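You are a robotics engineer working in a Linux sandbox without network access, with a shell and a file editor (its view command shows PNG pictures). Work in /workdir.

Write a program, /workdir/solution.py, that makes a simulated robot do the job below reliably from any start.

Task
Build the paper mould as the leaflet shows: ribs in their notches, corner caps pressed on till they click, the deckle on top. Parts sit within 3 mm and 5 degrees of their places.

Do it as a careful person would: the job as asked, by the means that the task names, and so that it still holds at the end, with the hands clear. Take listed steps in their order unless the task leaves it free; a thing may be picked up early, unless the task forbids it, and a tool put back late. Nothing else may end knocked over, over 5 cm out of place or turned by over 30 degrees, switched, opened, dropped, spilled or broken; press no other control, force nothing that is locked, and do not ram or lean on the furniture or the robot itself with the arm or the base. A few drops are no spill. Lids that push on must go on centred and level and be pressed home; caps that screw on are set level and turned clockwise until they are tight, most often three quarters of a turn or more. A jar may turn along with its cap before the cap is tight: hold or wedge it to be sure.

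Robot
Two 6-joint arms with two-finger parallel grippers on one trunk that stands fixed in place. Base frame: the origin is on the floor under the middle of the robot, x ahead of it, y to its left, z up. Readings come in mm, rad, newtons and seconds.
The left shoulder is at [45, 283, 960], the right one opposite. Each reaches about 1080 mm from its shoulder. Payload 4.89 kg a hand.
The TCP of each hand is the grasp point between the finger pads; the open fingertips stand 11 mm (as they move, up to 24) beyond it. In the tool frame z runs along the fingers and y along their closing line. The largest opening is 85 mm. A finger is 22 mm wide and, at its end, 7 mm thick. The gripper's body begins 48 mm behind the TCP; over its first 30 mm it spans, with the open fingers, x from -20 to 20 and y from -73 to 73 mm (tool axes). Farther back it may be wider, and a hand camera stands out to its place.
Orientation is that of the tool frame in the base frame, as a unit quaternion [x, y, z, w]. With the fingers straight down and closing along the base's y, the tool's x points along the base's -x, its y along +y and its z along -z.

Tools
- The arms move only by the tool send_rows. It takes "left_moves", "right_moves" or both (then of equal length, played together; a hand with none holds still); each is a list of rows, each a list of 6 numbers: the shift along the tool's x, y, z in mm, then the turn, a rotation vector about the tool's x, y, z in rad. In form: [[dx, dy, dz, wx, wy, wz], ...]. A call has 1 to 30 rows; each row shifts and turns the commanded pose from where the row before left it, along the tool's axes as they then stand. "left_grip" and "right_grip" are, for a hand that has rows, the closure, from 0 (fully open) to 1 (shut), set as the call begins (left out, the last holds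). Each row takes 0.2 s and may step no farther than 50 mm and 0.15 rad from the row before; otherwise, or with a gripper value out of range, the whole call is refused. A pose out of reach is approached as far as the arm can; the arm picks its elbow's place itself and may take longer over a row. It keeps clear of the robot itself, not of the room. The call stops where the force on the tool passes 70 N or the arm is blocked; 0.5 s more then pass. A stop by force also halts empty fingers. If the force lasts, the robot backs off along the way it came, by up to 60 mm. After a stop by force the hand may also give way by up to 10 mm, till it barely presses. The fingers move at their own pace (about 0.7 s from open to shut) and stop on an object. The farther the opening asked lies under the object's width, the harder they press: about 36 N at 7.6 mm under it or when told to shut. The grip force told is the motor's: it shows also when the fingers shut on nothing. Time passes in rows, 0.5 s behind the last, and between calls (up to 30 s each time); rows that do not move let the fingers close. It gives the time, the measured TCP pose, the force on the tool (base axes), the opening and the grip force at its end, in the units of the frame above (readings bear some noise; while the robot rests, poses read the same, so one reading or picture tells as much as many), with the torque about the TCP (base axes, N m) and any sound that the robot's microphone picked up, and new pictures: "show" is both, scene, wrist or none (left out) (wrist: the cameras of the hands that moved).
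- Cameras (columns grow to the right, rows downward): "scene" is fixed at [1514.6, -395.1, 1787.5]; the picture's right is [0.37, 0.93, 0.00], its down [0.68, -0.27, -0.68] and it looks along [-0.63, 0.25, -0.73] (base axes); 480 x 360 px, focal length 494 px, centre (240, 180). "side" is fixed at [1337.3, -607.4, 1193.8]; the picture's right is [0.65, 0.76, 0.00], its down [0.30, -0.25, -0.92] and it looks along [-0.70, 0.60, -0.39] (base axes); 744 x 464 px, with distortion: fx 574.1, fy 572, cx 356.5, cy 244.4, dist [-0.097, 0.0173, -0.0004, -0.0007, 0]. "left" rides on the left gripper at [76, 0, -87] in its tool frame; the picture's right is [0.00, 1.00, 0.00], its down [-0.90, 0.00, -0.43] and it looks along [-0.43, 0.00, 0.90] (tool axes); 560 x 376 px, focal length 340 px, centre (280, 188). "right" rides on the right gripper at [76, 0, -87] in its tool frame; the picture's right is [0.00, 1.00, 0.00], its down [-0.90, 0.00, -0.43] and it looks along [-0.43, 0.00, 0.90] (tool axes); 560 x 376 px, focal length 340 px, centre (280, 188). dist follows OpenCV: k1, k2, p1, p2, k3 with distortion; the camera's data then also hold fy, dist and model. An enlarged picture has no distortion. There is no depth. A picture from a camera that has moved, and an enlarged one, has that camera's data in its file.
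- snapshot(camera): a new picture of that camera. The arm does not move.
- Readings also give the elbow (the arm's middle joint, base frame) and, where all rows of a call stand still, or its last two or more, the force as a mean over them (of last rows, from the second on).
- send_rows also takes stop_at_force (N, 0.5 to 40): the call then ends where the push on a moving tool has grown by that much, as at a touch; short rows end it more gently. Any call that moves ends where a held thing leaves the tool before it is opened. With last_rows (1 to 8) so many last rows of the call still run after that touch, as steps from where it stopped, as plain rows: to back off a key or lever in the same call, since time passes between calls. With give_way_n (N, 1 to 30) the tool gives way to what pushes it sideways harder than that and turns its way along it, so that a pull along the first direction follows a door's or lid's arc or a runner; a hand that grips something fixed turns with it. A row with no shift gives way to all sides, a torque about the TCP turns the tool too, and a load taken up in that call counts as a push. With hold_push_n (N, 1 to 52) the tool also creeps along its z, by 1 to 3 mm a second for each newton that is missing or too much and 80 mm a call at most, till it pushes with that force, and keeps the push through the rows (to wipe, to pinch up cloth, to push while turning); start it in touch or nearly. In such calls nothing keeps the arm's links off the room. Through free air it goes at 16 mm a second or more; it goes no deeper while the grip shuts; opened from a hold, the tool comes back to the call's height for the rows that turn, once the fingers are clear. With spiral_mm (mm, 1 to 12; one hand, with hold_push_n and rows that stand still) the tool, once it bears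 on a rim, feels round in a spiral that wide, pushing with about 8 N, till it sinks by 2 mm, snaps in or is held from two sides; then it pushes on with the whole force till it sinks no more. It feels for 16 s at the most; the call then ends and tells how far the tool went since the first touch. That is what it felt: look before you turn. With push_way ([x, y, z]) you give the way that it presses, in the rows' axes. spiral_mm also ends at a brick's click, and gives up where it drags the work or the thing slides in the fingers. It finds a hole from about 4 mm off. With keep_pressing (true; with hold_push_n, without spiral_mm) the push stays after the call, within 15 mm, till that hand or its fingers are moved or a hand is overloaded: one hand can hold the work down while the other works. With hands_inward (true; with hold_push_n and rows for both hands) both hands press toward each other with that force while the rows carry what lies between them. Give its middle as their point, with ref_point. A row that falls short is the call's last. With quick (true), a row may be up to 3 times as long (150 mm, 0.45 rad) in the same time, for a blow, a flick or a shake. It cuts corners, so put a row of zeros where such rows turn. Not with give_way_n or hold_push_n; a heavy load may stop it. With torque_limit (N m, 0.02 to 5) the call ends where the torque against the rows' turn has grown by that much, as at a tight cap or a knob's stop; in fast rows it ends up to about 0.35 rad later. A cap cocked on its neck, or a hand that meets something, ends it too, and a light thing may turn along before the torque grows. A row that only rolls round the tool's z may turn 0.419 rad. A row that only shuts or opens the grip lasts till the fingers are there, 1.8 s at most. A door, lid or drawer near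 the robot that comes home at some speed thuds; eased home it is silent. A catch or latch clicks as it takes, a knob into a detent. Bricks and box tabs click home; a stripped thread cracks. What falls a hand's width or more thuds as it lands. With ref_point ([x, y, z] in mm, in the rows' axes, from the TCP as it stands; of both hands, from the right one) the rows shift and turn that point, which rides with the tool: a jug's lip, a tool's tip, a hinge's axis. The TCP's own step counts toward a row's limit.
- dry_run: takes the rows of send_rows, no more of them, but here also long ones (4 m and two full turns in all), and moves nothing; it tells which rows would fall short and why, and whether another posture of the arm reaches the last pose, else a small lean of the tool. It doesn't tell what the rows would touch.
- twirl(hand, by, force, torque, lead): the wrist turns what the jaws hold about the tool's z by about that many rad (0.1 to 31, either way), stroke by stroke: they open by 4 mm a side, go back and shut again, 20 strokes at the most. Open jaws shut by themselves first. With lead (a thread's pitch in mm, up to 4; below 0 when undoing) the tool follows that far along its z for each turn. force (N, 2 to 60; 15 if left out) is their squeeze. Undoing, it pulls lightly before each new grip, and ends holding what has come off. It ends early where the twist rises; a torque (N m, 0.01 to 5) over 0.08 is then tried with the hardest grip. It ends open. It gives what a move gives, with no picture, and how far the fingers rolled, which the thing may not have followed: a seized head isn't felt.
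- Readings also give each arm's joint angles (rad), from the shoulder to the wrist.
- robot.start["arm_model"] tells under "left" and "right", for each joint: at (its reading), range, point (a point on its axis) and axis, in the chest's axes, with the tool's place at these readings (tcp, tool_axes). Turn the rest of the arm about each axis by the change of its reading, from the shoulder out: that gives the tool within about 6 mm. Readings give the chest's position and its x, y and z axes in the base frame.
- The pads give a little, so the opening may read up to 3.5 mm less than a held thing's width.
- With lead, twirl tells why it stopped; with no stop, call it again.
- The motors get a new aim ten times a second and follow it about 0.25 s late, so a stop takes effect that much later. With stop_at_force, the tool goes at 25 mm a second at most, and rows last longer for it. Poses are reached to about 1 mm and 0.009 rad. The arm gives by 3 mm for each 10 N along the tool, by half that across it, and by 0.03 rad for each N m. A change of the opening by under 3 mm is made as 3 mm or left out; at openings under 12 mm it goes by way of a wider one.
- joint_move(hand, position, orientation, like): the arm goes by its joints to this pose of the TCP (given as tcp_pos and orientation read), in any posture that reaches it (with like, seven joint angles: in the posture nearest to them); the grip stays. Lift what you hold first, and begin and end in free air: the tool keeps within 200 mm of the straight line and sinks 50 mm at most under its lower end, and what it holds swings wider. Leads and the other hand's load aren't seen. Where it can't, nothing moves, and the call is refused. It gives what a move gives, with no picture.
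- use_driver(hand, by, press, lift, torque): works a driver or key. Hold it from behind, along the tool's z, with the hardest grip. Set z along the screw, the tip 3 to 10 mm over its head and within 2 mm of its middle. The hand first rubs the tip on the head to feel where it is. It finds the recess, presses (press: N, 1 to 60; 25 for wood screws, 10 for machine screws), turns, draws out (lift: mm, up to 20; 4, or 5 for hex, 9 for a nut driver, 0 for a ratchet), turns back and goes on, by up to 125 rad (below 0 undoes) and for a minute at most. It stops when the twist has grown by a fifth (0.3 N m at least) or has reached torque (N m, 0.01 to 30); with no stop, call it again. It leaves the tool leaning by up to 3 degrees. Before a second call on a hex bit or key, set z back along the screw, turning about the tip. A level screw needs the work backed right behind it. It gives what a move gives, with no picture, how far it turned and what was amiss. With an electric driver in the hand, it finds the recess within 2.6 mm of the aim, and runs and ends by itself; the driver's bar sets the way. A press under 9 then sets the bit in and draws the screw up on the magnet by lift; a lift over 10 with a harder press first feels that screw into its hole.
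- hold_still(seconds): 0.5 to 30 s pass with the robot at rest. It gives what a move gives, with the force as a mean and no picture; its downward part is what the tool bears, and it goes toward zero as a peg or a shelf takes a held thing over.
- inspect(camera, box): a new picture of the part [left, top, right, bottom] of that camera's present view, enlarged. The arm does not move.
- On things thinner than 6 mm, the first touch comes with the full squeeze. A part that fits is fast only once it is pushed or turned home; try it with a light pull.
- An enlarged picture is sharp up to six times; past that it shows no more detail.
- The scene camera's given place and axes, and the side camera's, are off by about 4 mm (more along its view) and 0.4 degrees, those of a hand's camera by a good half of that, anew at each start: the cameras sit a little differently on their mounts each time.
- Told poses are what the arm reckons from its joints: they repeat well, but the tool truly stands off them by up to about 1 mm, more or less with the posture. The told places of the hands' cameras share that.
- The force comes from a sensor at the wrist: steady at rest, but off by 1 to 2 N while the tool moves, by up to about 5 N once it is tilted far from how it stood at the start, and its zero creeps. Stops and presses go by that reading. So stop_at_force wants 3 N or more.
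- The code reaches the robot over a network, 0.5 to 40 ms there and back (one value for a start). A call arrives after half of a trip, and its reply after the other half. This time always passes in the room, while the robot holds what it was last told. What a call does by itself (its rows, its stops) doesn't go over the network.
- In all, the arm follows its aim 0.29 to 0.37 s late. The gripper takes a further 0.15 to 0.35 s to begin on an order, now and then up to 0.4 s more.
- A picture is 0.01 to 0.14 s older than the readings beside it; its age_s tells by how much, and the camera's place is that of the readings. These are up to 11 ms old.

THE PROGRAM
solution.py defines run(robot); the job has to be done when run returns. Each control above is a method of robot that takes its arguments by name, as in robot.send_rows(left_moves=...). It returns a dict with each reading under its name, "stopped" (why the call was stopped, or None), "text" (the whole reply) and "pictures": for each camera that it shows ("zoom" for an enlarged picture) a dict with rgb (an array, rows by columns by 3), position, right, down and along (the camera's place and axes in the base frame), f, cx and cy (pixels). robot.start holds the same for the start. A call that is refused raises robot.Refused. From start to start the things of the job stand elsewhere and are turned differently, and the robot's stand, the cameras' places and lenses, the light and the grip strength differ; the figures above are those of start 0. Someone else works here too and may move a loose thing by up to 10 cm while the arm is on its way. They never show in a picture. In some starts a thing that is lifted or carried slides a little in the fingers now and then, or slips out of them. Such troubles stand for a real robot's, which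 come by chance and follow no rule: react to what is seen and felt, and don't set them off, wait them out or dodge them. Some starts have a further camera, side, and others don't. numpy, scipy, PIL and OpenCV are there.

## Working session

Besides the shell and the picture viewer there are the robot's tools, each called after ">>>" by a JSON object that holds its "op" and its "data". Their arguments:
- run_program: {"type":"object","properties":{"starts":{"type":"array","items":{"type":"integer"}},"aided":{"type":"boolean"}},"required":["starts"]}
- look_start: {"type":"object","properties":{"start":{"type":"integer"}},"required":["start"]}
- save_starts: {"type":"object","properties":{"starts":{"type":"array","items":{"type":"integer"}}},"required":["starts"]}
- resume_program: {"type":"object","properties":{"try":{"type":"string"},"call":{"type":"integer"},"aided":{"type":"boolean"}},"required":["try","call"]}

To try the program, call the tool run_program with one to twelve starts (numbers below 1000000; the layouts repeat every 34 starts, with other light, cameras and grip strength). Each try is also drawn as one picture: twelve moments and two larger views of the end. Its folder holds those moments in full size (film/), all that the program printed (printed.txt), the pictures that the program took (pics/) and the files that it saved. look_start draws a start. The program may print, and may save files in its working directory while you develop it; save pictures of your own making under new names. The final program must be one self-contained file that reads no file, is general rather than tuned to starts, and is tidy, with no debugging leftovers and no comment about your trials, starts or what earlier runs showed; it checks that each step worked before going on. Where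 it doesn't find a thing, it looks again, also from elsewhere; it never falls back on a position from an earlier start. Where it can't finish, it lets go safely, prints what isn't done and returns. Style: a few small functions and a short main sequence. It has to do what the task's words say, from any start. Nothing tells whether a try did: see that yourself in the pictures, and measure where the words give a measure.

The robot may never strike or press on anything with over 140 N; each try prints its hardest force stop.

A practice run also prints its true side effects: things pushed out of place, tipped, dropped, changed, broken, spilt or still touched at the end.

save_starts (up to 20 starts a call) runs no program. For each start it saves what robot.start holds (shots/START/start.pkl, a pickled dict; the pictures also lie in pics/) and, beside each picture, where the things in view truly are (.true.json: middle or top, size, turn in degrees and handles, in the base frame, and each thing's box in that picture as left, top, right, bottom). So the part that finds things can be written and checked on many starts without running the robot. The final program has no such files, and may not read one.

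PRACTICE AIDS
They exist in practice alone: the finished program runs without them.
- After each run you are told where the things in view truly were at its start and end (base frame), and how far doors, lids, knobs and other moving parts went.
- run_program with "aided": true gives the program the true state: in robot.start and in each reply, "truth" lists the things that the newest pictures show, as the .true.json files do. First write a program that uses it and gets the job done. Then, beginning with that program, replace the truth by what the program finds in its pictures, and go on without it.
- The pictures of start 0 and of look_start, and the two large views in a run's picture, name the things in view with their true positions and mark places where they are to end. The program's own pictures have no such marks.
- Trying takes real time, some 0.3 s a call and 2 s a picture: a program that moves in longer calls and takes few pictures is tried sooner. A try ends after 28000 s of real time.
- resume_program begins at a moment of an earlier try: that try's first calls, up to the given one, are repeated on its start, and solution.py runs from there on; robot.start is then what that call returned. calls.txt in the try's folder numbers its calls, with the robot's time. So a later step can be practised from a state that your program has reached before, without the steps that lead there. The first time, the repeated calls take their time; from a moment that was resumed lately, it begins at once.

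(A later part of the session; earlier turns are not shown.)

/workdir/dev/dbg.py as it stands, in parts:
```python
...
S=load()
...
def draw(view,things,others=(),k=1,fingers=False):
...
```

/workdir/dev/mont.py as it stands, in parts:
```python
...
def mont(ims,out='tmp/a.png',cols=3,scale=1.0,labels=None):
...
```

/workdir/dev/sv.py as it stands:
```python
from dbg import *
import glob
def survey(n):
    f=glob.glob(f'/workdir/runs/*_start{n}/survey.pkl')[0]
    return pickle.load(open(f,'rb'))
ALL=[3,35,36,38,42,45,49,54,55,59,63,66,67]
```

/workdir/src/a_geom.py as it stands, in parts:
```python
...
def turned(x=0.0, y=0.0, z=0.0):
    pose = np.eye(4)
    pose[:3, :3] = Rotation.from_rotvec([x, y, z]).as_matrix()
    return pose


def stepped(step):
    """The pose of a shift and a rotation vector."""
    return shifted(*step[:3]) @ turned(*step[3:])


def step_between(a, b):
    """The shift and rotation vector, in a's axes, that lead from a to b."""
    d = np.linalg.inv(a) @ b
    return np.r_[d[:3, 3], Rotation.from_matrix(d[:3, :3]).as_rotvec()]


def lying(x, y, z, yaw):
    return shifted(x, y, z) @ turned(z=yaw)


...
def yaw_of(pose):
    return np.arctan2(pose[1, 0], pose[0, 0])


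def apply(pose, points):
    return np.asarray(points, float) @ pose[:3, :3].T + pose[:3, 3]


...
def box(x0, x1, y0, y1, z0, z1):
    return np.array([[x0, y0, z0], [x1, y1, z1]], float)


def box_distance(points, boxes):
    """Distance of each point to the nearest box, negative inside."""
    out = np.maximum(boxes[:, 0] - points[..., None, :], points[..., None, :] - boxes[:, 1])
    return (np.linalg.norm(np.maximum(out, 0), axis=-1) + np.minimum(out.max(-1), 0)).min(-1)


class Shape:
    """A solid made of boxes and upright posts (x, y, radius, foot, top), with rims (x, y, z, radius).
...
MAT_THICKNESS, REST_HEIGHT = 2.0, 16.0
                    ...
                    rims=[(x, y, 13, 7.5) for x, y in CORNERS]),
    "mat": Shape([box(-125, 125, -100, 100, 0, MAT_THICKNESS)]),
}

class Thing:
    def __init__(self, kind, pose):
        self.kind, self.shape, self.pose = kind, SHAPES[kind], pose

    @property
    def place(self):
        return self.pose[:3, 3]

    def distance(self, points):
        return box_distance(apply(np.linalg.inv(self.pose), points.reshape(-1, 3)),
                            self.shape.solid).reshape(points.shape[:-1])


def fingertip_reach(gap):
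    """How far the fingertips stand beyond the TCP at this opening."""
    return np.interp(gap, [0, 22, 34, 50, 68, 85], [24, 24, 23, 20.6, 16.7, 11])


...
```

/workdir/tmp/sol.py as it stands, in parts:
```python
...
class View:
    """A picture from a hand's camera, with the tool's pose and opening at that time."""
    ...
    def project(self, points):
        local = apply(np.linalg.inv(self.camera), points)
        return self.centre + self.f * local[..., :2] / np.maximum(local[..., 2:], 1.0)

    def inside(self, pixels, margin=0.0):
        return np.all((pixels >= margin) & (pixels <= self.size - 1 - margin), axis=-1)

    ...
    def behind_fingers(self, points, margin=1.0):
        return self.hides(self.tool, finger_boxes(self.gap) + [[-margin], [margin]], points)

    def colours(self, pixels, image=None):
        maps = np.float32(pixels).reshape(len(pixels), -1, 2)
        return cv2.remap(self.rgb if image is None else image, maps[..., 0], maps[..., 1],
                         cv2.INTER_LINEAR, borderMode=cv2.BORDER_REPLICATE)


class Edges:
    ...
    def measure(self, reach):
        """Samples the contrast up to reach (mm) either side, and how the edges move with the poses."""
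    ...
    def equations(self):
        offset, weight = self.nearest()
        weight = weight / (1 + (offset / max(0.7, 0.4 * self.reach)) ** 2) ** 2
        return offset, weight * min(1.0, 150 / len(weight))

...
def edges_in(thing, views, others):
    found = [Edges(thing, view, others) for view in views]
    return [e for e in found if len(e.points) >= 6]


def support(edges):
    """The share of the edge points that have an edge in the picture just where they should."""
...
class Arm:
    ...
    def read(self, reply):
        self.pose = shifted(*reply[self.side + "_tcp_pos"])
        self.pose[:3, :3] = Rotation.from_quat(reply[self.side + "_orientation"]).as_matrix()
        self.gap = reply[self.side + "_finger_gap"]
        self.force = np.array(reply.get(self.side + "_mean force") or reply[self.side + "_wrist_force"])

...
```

View /workdir/tmp/a.png

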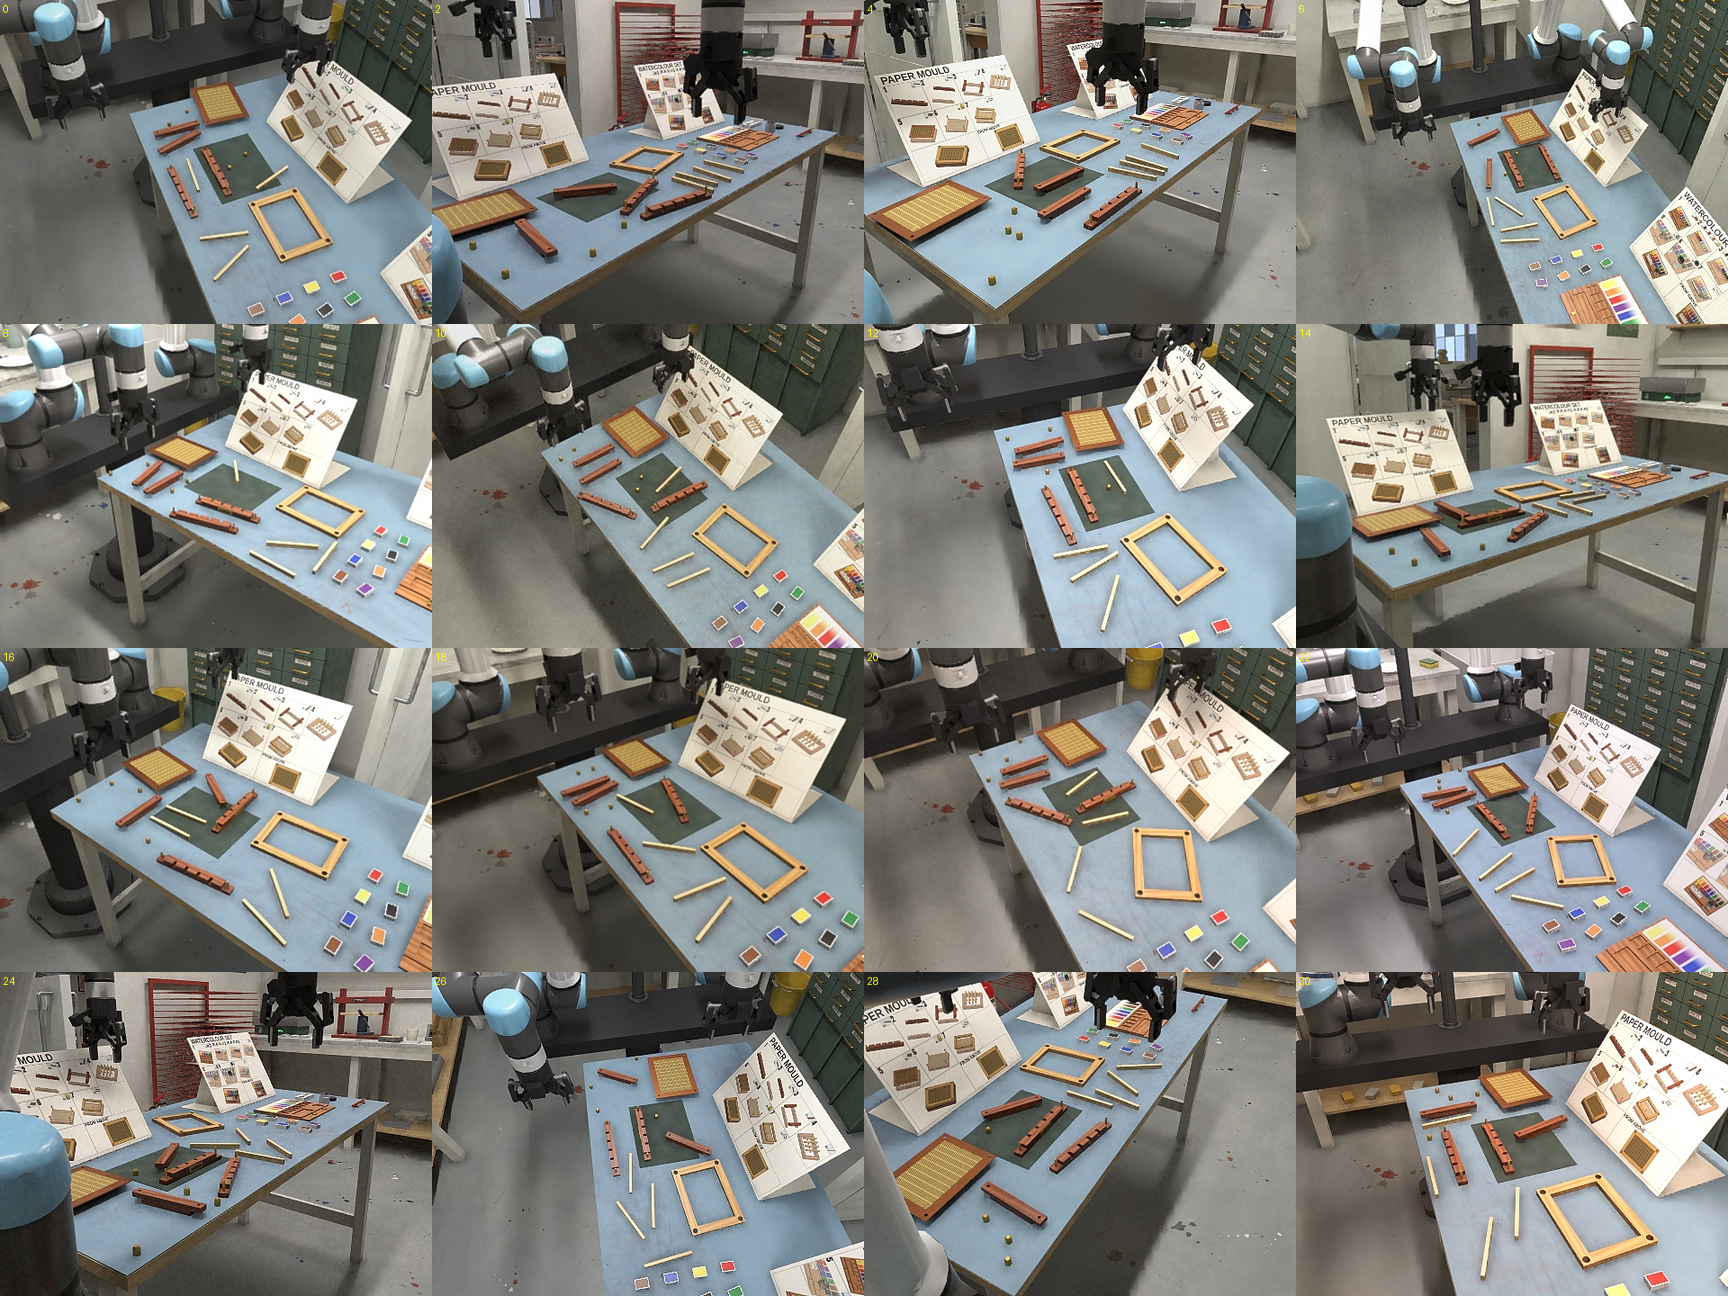

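```bash
cd /workdir && cat > dev/t2.py <<'E'
from sv import *
class A: pass
def views(n,tags=('first','survey','cal')):
    L,T=survey(n); arms={}; out=[]
    for tag,side,pose,mount,p in L:
        a=arms.setdefault(side,A()); a.side=side; a.gap=85; a.told_mount=mount
        if not hasattr(a,'mount'): a.mount=mount
        a.pose=pose; v=S.View(p,a); v.tag=tag
        if tag in tags: out.append(v)
    return out,T
if __name__=='__main__':
  ims=[]
  for n in ALL[:12]:
    V,T=views(n,('first','survey'))
    xs,ys=np.meshgrid(np.arange(150,1250,2.),np.arange(520,-400,-2.))
    P=np.stack([xs,ys,0*xs+750],-1)
    W=[];C=[]
    for v in V:
        px=v.project(P); c=v.colours(px); ok=v.inside(px)&(c.max(-1)>45)
        W.append(np.where(ok,(c[...,0]-c[...,2])/(c[...,0]+c[...,2]+20),np.nan)); C.append(np.where(ok[...,None],c,np.nan))
    W=np.sort(np.array(W),0); cnt=(~np.isnan(W)).sum(0)
    w=np.take_along_axis(W,(cnt*0.3).astype(int)[None],0)[0]
    print(n,[ (round(float(np.nanpercentile(x,10)),2)) for x in [(v.rgb[...,0]-v.rgb[...,2])/(v.rgb[...,0]+v.rgb[...,2]+20) for v in V]])
    ims.append(cv2.applyColorMap(np.uint8(np.clip(np.nan_to_num(w,nan=-1)+.25,0,.75)/.75*255),cv2.COLORMAP_TURBO)[...,::-1].copy())
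  mont(ims,cols=3,labels=ALL)
E
python3 dev/t2.py
```

```text
3 [-0.08, -0.07, -0.08, -0.08, -0.07, -0.07, -0.1, -0.1, -0.11, -0.1, -0.11, -0.11]
35 [-0.06, -0.05, -0.05, -0.05, -0.05, -0.05, -0.1, -0.1, -0.1, -0.11, -0.11, -0.11]
36 [-0.1, -0.1, -0.1, -0.1, -0.1, -0.1, -0.09, -0.09, -0.09, -0.09, -0.09, -0.09]
38 [-0.08, -0.08, -0.08, -0.08, -0.08, -0.08, -0.1, -0.1, -0.1, -0.1, -0.11, -0.11]
42 [-0.1, -0.09, -0.1, -0.09, -0.09, -0.09, -0.09, -0.09, -0.09, -0.09, -0.09, -0.09]
45 [-0.13, -0.12, -0.12, -0.12, -0.12, -0.12, -0.13, -0.13, -0.13, -0.13, -0.13, -0.12]
49 [-0.08, -0.08, -0.08, -0.08, -0.08, -0.08, -0.11, -0.12, -0.11, -0.11, -0.12, -0.12]
54 [-0.11, -0.1, -0.11, -0.11, -0.11, -0.1, -0.13, -0.13, -0.13, -0.13, -0.13, -0.12]
55 [-0.12, -0.12, -0.12, -0.12, -0.12, -0.12, -0.09, -0.09, -0.09, -0.09, -0.1, -0.1]
59 [-0.11, -0.1, -0.1, -0.1, -0.1, -0.11, -0.13, -0.13, -0.13, -0.13, -0.13, -0.13]
63 [-0.14, -0.13, -0.13, -0.13, -0.13, -0.13, -0.11, -0.11, -0.11, -0.11, -0.11, -0.11]
66 [-0.1, -0.09, -0.1, -0.09, -0.09, -0.09, -0.13, -0.13, -0.13, -0.12, -0.13, -0.13]
```

View /workdir/tmp/a.png

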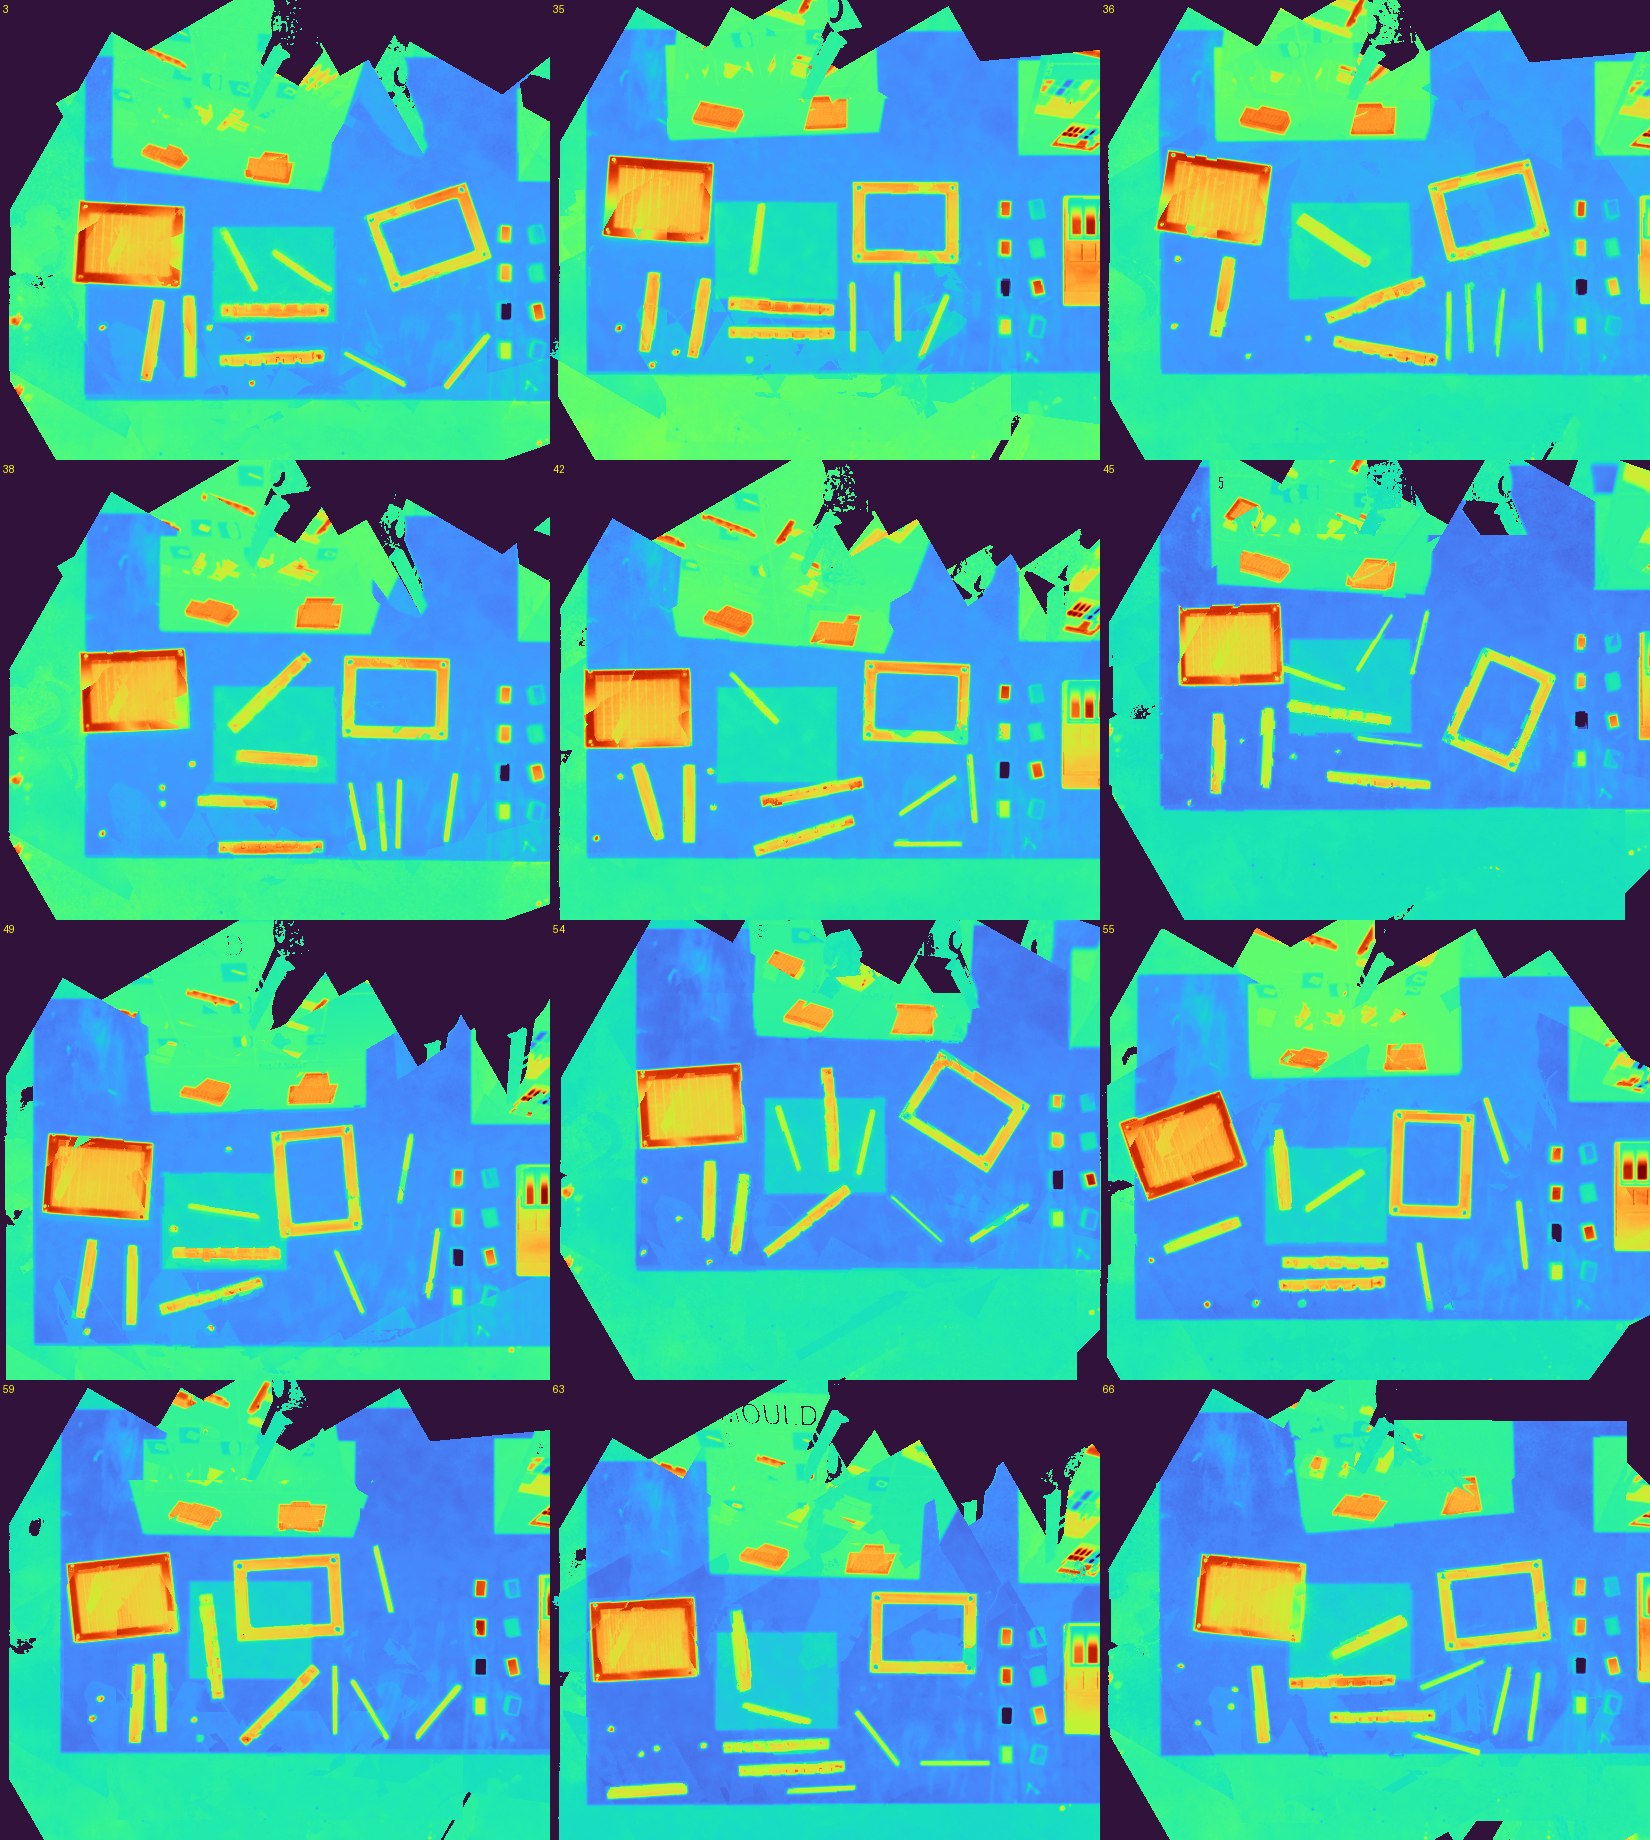

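```bash
cd /workdir && cat > src/b_gfind.py <<'E'


def calibrate(things, views, others=()):
    """Adjusts the cameras' mounts together with the poses of these level things."""
    arms = list(dict.fromkeys(view.arm for view in views))
    spread = np.concatenate([[3, 3, 3, 0.006, 0.006, 0.006]] * len(arms) + [[9, 9, 5, 0.001, 0.001, 0.1]] * len(things))
    edges = [e for thing in things for e in edges_in(thing, views, others)]
    starts = [arm.told_mount for arm in arms] + [thing.pose for thing in things]
    for reach in (12, 9, 7, 5, 3, 2, 1.5, 1, 1):
        poses = [arm.mount for arm in arms] + [thing.pose for thing in things]
        lhs = np.diag(1 / spread ** 2)
        rhs = -lhs @ np.concatenate([step_between(a, b) for a, b in zip(starts, poses)])
        for e in edges:
            e.measure(reach)
            offset, weight = e.equations()
            effect = np.zeros((len(offset), len(poses), 6))
            effect[:, arms.index(e.view.arm)] = e.by_mount
            effect[:, len(arms) + things.index(e.thing)] = e.by_pose
            effect = effect.reshape(len(offset), -1)
            lhs += 0.2 * effect.T * weight @ effect
            rhs += 0.2 * effect.T * weight @ offset
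        steps = np.linalg.solve(lhs, rhs).reshape(-1, 6)
        for arm, step in zip(arms, steps):
            arm.mount = arm.mount @ stepped(step)
        for thing, step in zip(things, steps[len(arms):]):
            thing.pose = thing.pose @ stepped(step)
    return support(edges)


# ---------------------------------------------------------------- finding things on the table

def warmth(colours):
    return (colours[..., 0] - colours[..., 2]) / (colours[..., 0] + colours[..., 2] + 0.15)


def ramp(values, low, high):
    return np.clip((values - low) / (high - low), 0, 1)


def is_table(colours):
    return ramp(warmth(colours), 0.09, 0.04) * ramp(colours[..., 1], 0.4, 0.6)


def is_mat(colours):
    return ramp(colours[..., 1], 0.85, 0.7) * ramp(warmth(colours), 0.22, 0.16)


def is_paper(colours):
    return ramp(colours[..., 0], 1.2, 1.4) * ramp(warmth(colours), 0.08, 0.12)


def is_part(colours):
    return ramp(warmth(colours), 0.14, 0.26)


class Plan:
    """A level slice of the room, coloured from several views (1, 1, 1 is the table's blue)."""

    CELL = 2.0

    def __init__(self, views, centre, half):
        x, y = np.meshgrid(*[np.arange(c - h, c + h, self.CELL) for c, h in zip(centre, half)])
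        self.points = np.dstack([x, y, np.full_like(x, centre[2])])
        self.layers = []
        for view in views:
            pixels = view.project(self.points)
            seen = view.inside(pixels)
            seen[seen] = ~view.behind_fingers(self.points[seen], 4.0)
            self.layers.append((seen, view.colours(pixels) / view.arm.table_blue))

    def field(self, test):
        """How well each cell passes the colour test in most of the views that show it."""
        values = np.sort([np.where(seen, test(colours), 2) for seen, colours in self.layers], axis=0)
        rank = ((values < 2).sum(0) * 0.3).astype(int)
        return np.float32(np.take_along_axis(values, rank[None], 0)[0] % 2)

    def matches(self, thing, inner, outer, count):
        """The best places (score, x, y, yaw) for the thing, with inner under it and outer round it."""
        size = int((thing.radius + 10) / self.CELL)
        cells = np.dstack(np.meshgrid(*[np.arange(-size, size + 1) * self.CELL] * 2))
        turns = np.linspace(-np.pi / 2, np.pi / 2, int(thing.radius / 1.5) if thing.radius > 20 else 1, endpoint=False)
        scores = []
        for yaw in turns:
            off = thing.plan_distance(cells @ turned(z=yaw)[:2, :2])
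            kernels = np.float32([ramp(off, 1, -1), ramp(off, 1, 3) * ramp(off, 9, 7)])
            under, around = (cv2.filter2D(field, -1, k / k.sum(), borderType=cv2.BORDER_CONSTANT)
                             for field, k in zip((inner, outer), kernels))
            scores.append(under * around)
        best, turn, found = np.max(scores, 0), np.argmax(scores, 0), []
        for _ in range(count):
            at = np.unravel_index(best.argmax(), best.shape)
            found.append((best[at], *self.points[at][:2], turns[turn[at]]))
            best[np.linalg.norm(self.points - self.points[at], axis=2) < 12 + thing.radius / 12] = 0
        return found
E
python3 - <<'E'
import re
p='/workdir/src/a_geom.py'; s=open(p).read()
s=s.replace('''    def distance(self, points):
        return box_distance(apply(np.linalg.inv(self.pose), points.reshape(-1, 3)),
                            self.shape.solid).reshape(points.shape[:-1])
''','''    @property
    def radius(self):
        return np.linalg.norm(self.shape.half)

    def distance(self, points):
        return box_distance(apply(np.linalg.inv(self.pose), points), self.shape.solid)

    def plan_distance(self, points):
        """Distance in the top view, for points given from the thing's middle along and across it."""
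        return box_distance(points, box(*(self.shape.half[:, None] * [-1, 1]).ravel(), 0, 0)[None, :, :2]) if self.kind != 'deckle' else box_distance(points, self.shape.solid[:, :, :2])
''')
s=s.replace('''    "mat": Shape([box(-125, 125, -100, 100, 0, MAT_THICKNESS)]),
''','''    "mat": Shape([box(-122, 122, -97, 97, 0, MAT_THICKNESS)]),
    "leaflet": Shape([box(-210, 210, -15, 15, 0, 1)]),
''')
open(p,'w').write(s)
E
cat > dev/t3.py <<'E'
from t2 import *
import time
def blue(v):
    c=v.rgb.reshape(-1,3); w=S.warmth(c/150); return np.median(c[w<np.percentile(w,12)],0)
def setup(n):
    V,T=views(n)
    for v in V:
        if v.tag=='first': v.arm.table_blue=blue(v)
    F=[v for v in V if v.tag=='first']
    P=S.Plan(F,(680,100,740),(450,400))
    mat=S.Thing('mat',np.eye(4)); m=P.matches(mat,P.field(S.is_mat),P.field(S.is_table),1)[0]
    mat.pose=S.lying(m[1],m[2],740,m[3])
    lf=S.Thing('leaflet',np.eye(4)); l=P.matches(lf,P.field(S.is_paper),P.field(S.is_table),1)[0]
    return V,T,P,mat,m,l
if __name__=='__main__':
  ims=[]
  for n in ALL:
    t0=time.time()
    V,T,P,mat,m,l=setup(n)
    tl=[t for t in T if t['name']=='mould leaflet'][0]; a=np.radians(tl['yaw'])
    C=[v for v in V if v.tag in('cal','first')]
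    q=S.calibrate([mat],C)
    print(n,np.array(m),'leaf',np.array(l),(np.array(l[1:])-[tl['centre'][0]+81*np.sin(a),tl['centre'][1]-81*np.cos(a),a]),'| mat',mat.place,round(S.yaw_of(mat.pose),4),round(q,2),round(time.time()-t0,1))
    for a in dict.fromkeys(v.arm for v in V): print('    ',a.table_blue,S.step_between(a.told_mount,a.mount)*[1,1,1,1e3,1e3,1e3])
    ims.append(np.uint8(255*np.dstack([P.field(S.is_paper),P.field(S.is_mat),P.field(S.is_table)]))[::-1].copy())
  mont(ims,cols=5,scale=.7,labels=ALL)
E
python3 dev/t3.py
```

```text
3 [  0.7  698.   -30.    -0.02] leaf [  0.29 468.   -56.     1.39] [-118.13 -235.6     1.51] | mat [698.65 -30.2  742.49] 0.0004 0.72 4.5
     [127.93 143.84 153.21] [ 1.5   4.15  3.56  6.56  0.17 -5.49]
     [131.34 150.63 165.71] [ 1.95  3.48  0.77  3.7  -2.81 -2.54]
35 [  0.72 600.    22.    -0.02] leaf [  0.34 608.   268.     0.04] [12.17  2.95  0.01] | mat [600.54  19.96 744.06] 0.0003 0.67 4.4
     [157.42 172.16 179.15] [-0.33  1.85  4.14  3.61 -0.29  0.14]
     [129.23 149.4  161.46] [ 0.72  1.78  4.88  7.54 -3.1  -2.08]
36 [  0.61 648.    20.     0.02] leaf [  0.27 516.   254.     0.  ] [-79.41  -3.01  -0.02] | mat [649.65  19.73 743.59] 0.0028 0.63 4.3
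     [170.76 202.34 214.61] [-0.71  0.01  3.16  2.1  -1.43  0.36]
     [138.18 157.58 167.09] [ 0.97  5.06  1.18  3.67 -2.04 -0.55]
38 [  0.61 700.   -30.    -0.02] leaf [  0.29 548.   194.    -0.02] [-133.      2.     -0.02] | mat [699.04 -29.97 743.16] 0.0016 0.67 4.2
     [131.41 150.79 157.93] [-1.71  2.32  3.84  5.74 -3.04 -6.02]
     [144.15 166.03 180.59] [ 1.31  2.97  4.84  4.32 -5.89 -7.45]
42 [  0.75 604.   -30.     0.02] leaf [  0.32 812.   108.    -0.04] [202.06 -60.31   0.04] | mat [599.79 -30.89 743.24] 0.0004 0.59 4.3
     [138.8  159.36 172.28] [-0.66  1.62  4.06 11.81 -4.55 -2.45]
     [124.93 141.85 152.8 ] [ 3.38  3.37 -1.25  9.46 -7.66 -2.28]
45 [  0.62 648.    66.     0.02] leaf [  0.31 484.    40.     1.5 ] [-105.35 -238.2     1.57] | mat [650.76  69.97 744.06] 0.0002 0.69 4.4
     [120.25 141.89 158.62] [ 1.65  0.25  5.57  7.51  3.32 -2.71]
     [127.73 151.09 168.9 ] [ 0.98  4.13  1.21 -0.55  4.9   2.32]
49 [  0.39 570.   -64.    -1.57] leaf [  0.3 422.  194.   -0.9] [-244.83   37.95   -0.93] | mat [571.24 -58.93 738.51] -1.5705 0.45 4.5
     [140.62 156.34 169.54] [ 0.66  0.32  6.27 -4.6  -4.46  4.75]
     [131.17 152.93 167.33] [ 1.31  0.84  2.2  -4.08  4.93  0.03]
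54 [  0.56 698.    70.    -0.02] leaf [  0.3  538.   222.     0.07] [-233.17  -80.05    0.1 ] | mat [699.46  70.71 742.89] 0.0004 0.61 4.6
     [124.09 147.78 157.37] [-0.06  1.31 10.11  4.27  8.41 -3.25]
     [118.25 144.03 157.53] [ 3.88  2.79  0.68  4.93  1.13 -1.52]
55 [  0.68 600.   -30.     0.02] leaf [  0.34 536.   224.     0.02] [-123.41    0.99    0.  ] | mat [600.22 -29.16 742.65] 0.0017 0.73 4.7
     [121.65 141.67 159.07] [-1.73  4.03  8.3   9.44  3.64 -0.04]
     [121.23 135.37 148.73] [ 0.17  2.14  4.03  9.68 -7.62  2.12]
59 [  0.51 650.    20.    -0.02] leaf [  0.34 586.   158.     0.  ] [-59.59 -68.01   0.02] | mat [649.33  20.13 742.4 ] -0.0017 0.57 4.5
     [128.82 149.05 163.44] [-1.89  2.24  5.12  8.48  1.82 -3.76]
     [121.56 144.66 160.7 ] [ 0.82  1.04  6.75  2.1  -0.26  2.18]
63 [  0.66 602.   -82.     0.02] leaf [  0.33 852.    84.    -0.02] [173.83 -60.05   0.01] | mat [600.02 -80.06 742.58] -0.0003 0.64 4.6
     [107.15 130.12 145.37] [ 1.11  1.59  6.54  5.8  -1.48  0.57]
     [113.82 134.21 144.66] [ 0.51  2.37  6.41 13.48  1.99  5.53]
66 [  0.46 678.    -4.    -1.57] leaf [  0.28 536.   326.    -1.21] [-234.06   74.69   -1.3 ] | mat [677.7   -2.5  739.82] -1.5696 0.43 4.3
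     [152.25 176.08 188.71] [ 0.16 -0.62 -0.24 -1.51  0.31 -1.22]
     [111.26 134.97 147.5 ] [ 1.68 -0.3   1.71 -1.16  6.73  3.71]
67 [  0.55 652.    20.    -0.02] leaf [  0.32 570.   214.     0.02] [10.59  0.99  0.  ] | mat [651.2   18.64 743.77] -0.0008 0.58 4.5
     [140.51 167.32 184.61] [ 0.73  0.11  5.72  0.94 -4.05  1.4 ]
     [106.49 129.91 143.77] [ 1.79  1.95  7.66  5.78 -4.77  4.68]
```

View /workdir/tmp/a.png

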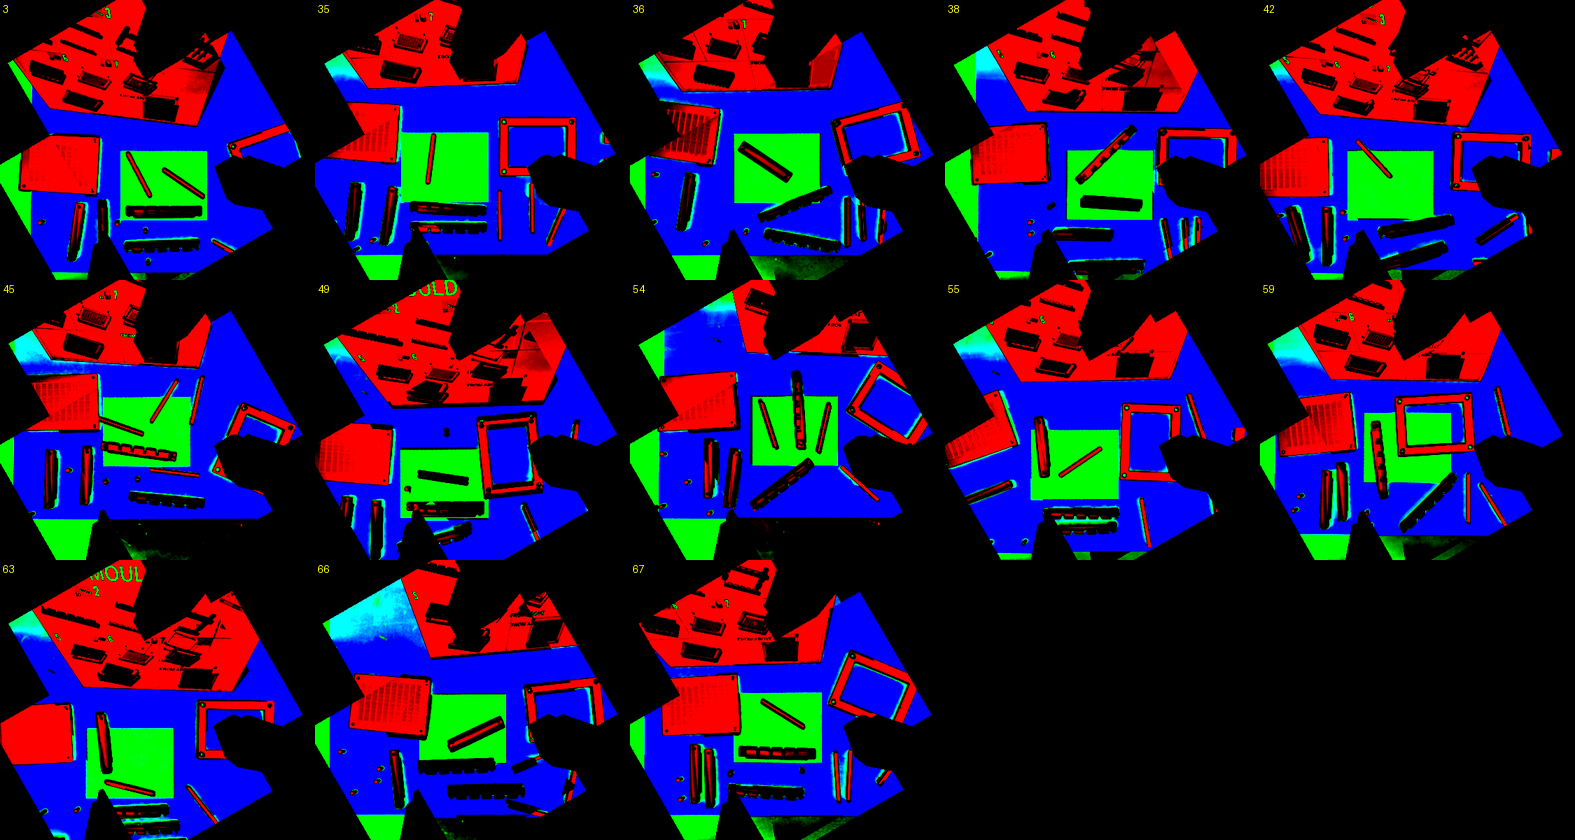

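```bash
cd /workdir && python3 - <<'E'
p='/workdir/src/b_gfind.py'; s=open(p).read()
a=s.index('    def matches(')
s=s[:a]+'''    def matches(self, pattern, radius, inner, outer, count, sweep=np.pi):
        """The best places (score, x, y, yaw) for a pattern, which tells where each field should be high."""
        size = int((radius + 10) / self.CELL)
        cells = np.dstack(np.meshgrid(*[np.arange(-size, size + 1) * self.CELL] * 2))
        turns = np.linspace(-sweep / 2, sweep / 2, max(1, int(sweep * radius / 5)), endpoint=False)
        best, turn, found = np.zeros_like(inner), np.zeros_like(inner), []
        for yaw in turns:
            under, around = (cv2.filter2D(field, -1, k / k.sum(), borderType=cv2.BORDER_CONSTANT)
                             for field, k in zip((inner, outer), np.float32(pattern(cells @ turned(z=yaw)[:2, :2]))))
            turn[under * around > best] = yaw
            best = np.maximum(best, under * around)
        for _ in range(count):
            at = np.unravel_index(best.argmax(), best.shape)
            found.append((best[at], *self.points[at][:2], turn[at]))
            best[np.linalg.norm(self.points - self.points[at], axis=2) < 10 + radius / 15] = 0
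        return found


def outline_pattern(boxes):
    def pattern(cells):
        off = box_distance(cells, boxes[:, :, :2])
        return ramp(off, 1, -1), ramp(off, 1, 3) * ramp(off, 9, 7)
    return pattern


def leaflet_pattern(cells):
    """Paper along the leaflet's lower edge, with table before it and beside it."""
    x, y = np.abs(cells[..., 0]), cells[..., 1]
    return (x < 210) & (y > 0) & (y < 24), ((x < 210) & (y < 0) & (y > -8)) | ((x > 220) & (x < 270) & (y > 0) & (y < 24))
'''
s=s.replace("return ramp(colours[..., 0], 1.2, 1.4) * ramp(warmth(colours), 0.08, 0.12)","return ramp(colours[..., 0], 1.1, 1.3) * ramp(warmth(colours), 0.08, 0.12) * ramp(warmth(colours), 0.28, 0.24)")
open(p,'w').write(s)
p='/workdir/src/a_geom.py'; s=open(p).read()
s=s.replace("box(-122, 122, -97, 97,","box(-120, 120, -95, 95,")
s=s.replace('''    "leaflet": Shape([box(-210, 210, -15, 15, 0, 1)]),\n''','')
a=s.index('\n    def plan_distance'); b=s.index('\n\ndef fingertip_reach')
s=s[:a]+s[b:]
open(p,'w').write(s)
E
cat > dev/t3.py <<'E'
from t2 import *
import time
def blue(v):
    c=v.rgb.reshape(-1,3); w=S.warmth(c/150); return np.median(c[w<np.percentile(w,12)],0)
def setup(n,leaf=True):
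    V,T=views(n)
    for v in V:
        if v.tag=='first': v.arm.table_blue=blue(v)
    F=[v for v in V if v.tag!='cal']
    P=S.Plan(F,(680,100,740),(450,400))
    mat=S.Thing('mat',np.eye(4)); g=P.field(S.is_mat); t=P.field(S.is_table); w=P.field(S.is_part)
    m=P.matches(S.outline_pattern(mat.shape.solid),mat.radius,g+0.6*w,t+0.6*w,1)[0]
    mat.pose=S.lying(m[1],m[2],740,m[3])
    l=P.matches(S.leaflet_pattern,270,P.field(S.is_paper),t,1,1.0)[0] if leaf else None
    return V,T,P,mat,m,l
if __name__=='__main__':
  ims=[]
  for n in ALL:
    t0=time.time()
    V,T,P,mat,m,l=setup(n)
    tl=[t for t in T if t['name']=='mould leaflet'][0]; a=np.radians(tl['yaw'])
    C=[v for v in V if v.tag in('cal','first')]
    q=S.calibrate([mat],C)
    print(n,np.array(m),'leaf',l[0].round(2),(np.array(l[1:])-[tl['centre'][0]+96*np.sin(a),tl['centre'][1]-96*np.cos(a),a]),'| mat',mat.place,round(S.yaw_of(mat.pose),4),round(q,2),round(time.time()-t0,1))
    print('    ',*[S.step_between(a.told_mount,a.mount)*[1,1,1,1e3,1e3,1e3] for a in dict.fromkeys(v.arm for v in V)])
    if n==49: mont([draw(v,[mat],k=1) for v in C[:12]],cols=3)
E
python3 dev/t3.py
```

```text
3 [  0.57 728.   -50.    -1.57] leaf 0.6 [-0.3  -2.72  0.01] | mat [728.51 -50.54 738.49] -1.5714 0.44 3.4
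     [ 1.93  1.52 -0.16  1.11 -0.11 -3.63] [ 0.2   1.36 -3.28 -1.77  1.54 -1.13]
35 [  0.63 628.     0.    -1.57] leaf 0.67 [-2.35 -0.06  0.  ] | mat [629.53  -0.17 739.27] -1.5704 0.47 3.6
     [-0.35 -0.12  0.67 -0.04  0.24  1.04] [ 0.14 -1.06  0.8   1.19 -2.09 -0.17]
36 [  0.57 620.     0.    -1.57] leaf 0.55 [-7.68 -0.01 -0.02] | mat [620.27  -0.84 739.75] -1.5712 0.49 3.3
     [ 0.03 -2.76 -0.73 -3.12 -2.96  3.26] [ 0.63  2.26 -2.31 -3.07 -1.92  2.62]
38 [  0.55 698.   -30.     0.  ] leaf 0.55 [ 1. -1.  0.] | mat [698.81 -30.19 744.85] 0.0018 0.52 3.2
     [-2.01  3.85  7.74  9.34 -2.34 -6.14] [ 2.26  4.14  8.88  8.14 -7.69 -7.74]
42 [  0.76 602.   -28.     0.  ] leaf 0.69 [ 1.37 -1.37  0.01] | mat [599.51 -31.69 745.57] -0.001 0.48 3.2
     [-0.64  3.48  6.99 15.21 -4.91 -0.65] [ 4.49  3.76  1.61  9.29 -9.34 -0.64]
45 [  0.48 688.    68.     1.41] leaf 0.45 [-4.3  -3.23  0.01] | mat [687.93  73.14 737.76] 1.4176 0.12 3.2
     [ 1.59 -1.66 -3.39  0.83  0.2  -0.15] [ 0.97  0.37 -2.98 -3.65  2.58  0.31]
49 [  0.55 590.   -50.     0.  ] leaf 0.43 [-7.35 -3.06 -0.03] | mat [593.73 -47.35 738.79] 0.0015 0.31 3.2
     [ 0.17  1.14  4.16 -2.1  -2.58  5.26] [ 2.99  1.29  1.19 -1.35 -0.68 -3.27]
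54 [  0.54 670.    88.    -1.57] leaf 0.52 [-0.65 -3.06 -0.  ] | mat [670.32  91.17 739.89] -1.5691 0.47 3.3
     [ 0.54  0.02  5.53  0.61  7.82 -4.71] [ 3.45  1.13 -2.71  3.02  1.03 -0.65]
55 [  0.57 572.   -10.    -1.57] leaf 0.64 [-1.68 -0.01 -0.02] | mat [570.3  -10.58 738.95] -1.5695 0.45 3.4
     [-1.27  0.54  2.53 -0.7   2.51 -0.61] [-1.35 -1.84 -1.44 -0.32 -3.02  1.9 ]
59 [  0.51 648.    22.     0.  ] leaf 0.61 [ 2.68 -1.01  0.02] | mat [648.79  20.41 744.2 ] -0.0013 0.42 3.2
     [-1.92  1.58  8.46  4.27  0.33 -4.62] [ 1.7   1.15  9.72  1.55 -1.14  1.07]
63 [  0.64 632.   -66.    -1.54] leaf 0.66 [-1.65 -1.06 -0.  ] | mat [630.34 -60.14 739.8 ] -1.5718 0.47 3.2
     [ 0.33 -1.73  0.79 -2.27  1.71  2.12] [ 0.36 -2.53  1.5   0.53  1.89  3.12]
66 [  0.57 652.    22.     0.  ] leaf 0.5 [-5.37 -2.37  0.01] | mat [654.03  23.65 740.89] 0.0014 0.55 3.3
     [ 0.07 -0.16  1.22 -0.71  0.44 -1.69] [2.04 0.76 3.08 1.42 5.68 4.09]
67 [  0.56 656.    48.    -0.03] leaf 0.63 [ 0.32 -0.01  0.  ] | mat [655.55  47.97 739.38] 0.0019 0.33 3.3
     [ 0.53  1.01 -0.82  4.18 -2.42 -1.7 ] [-0.14 -0.38  4.11  1.79 -1.05  0.91]
```

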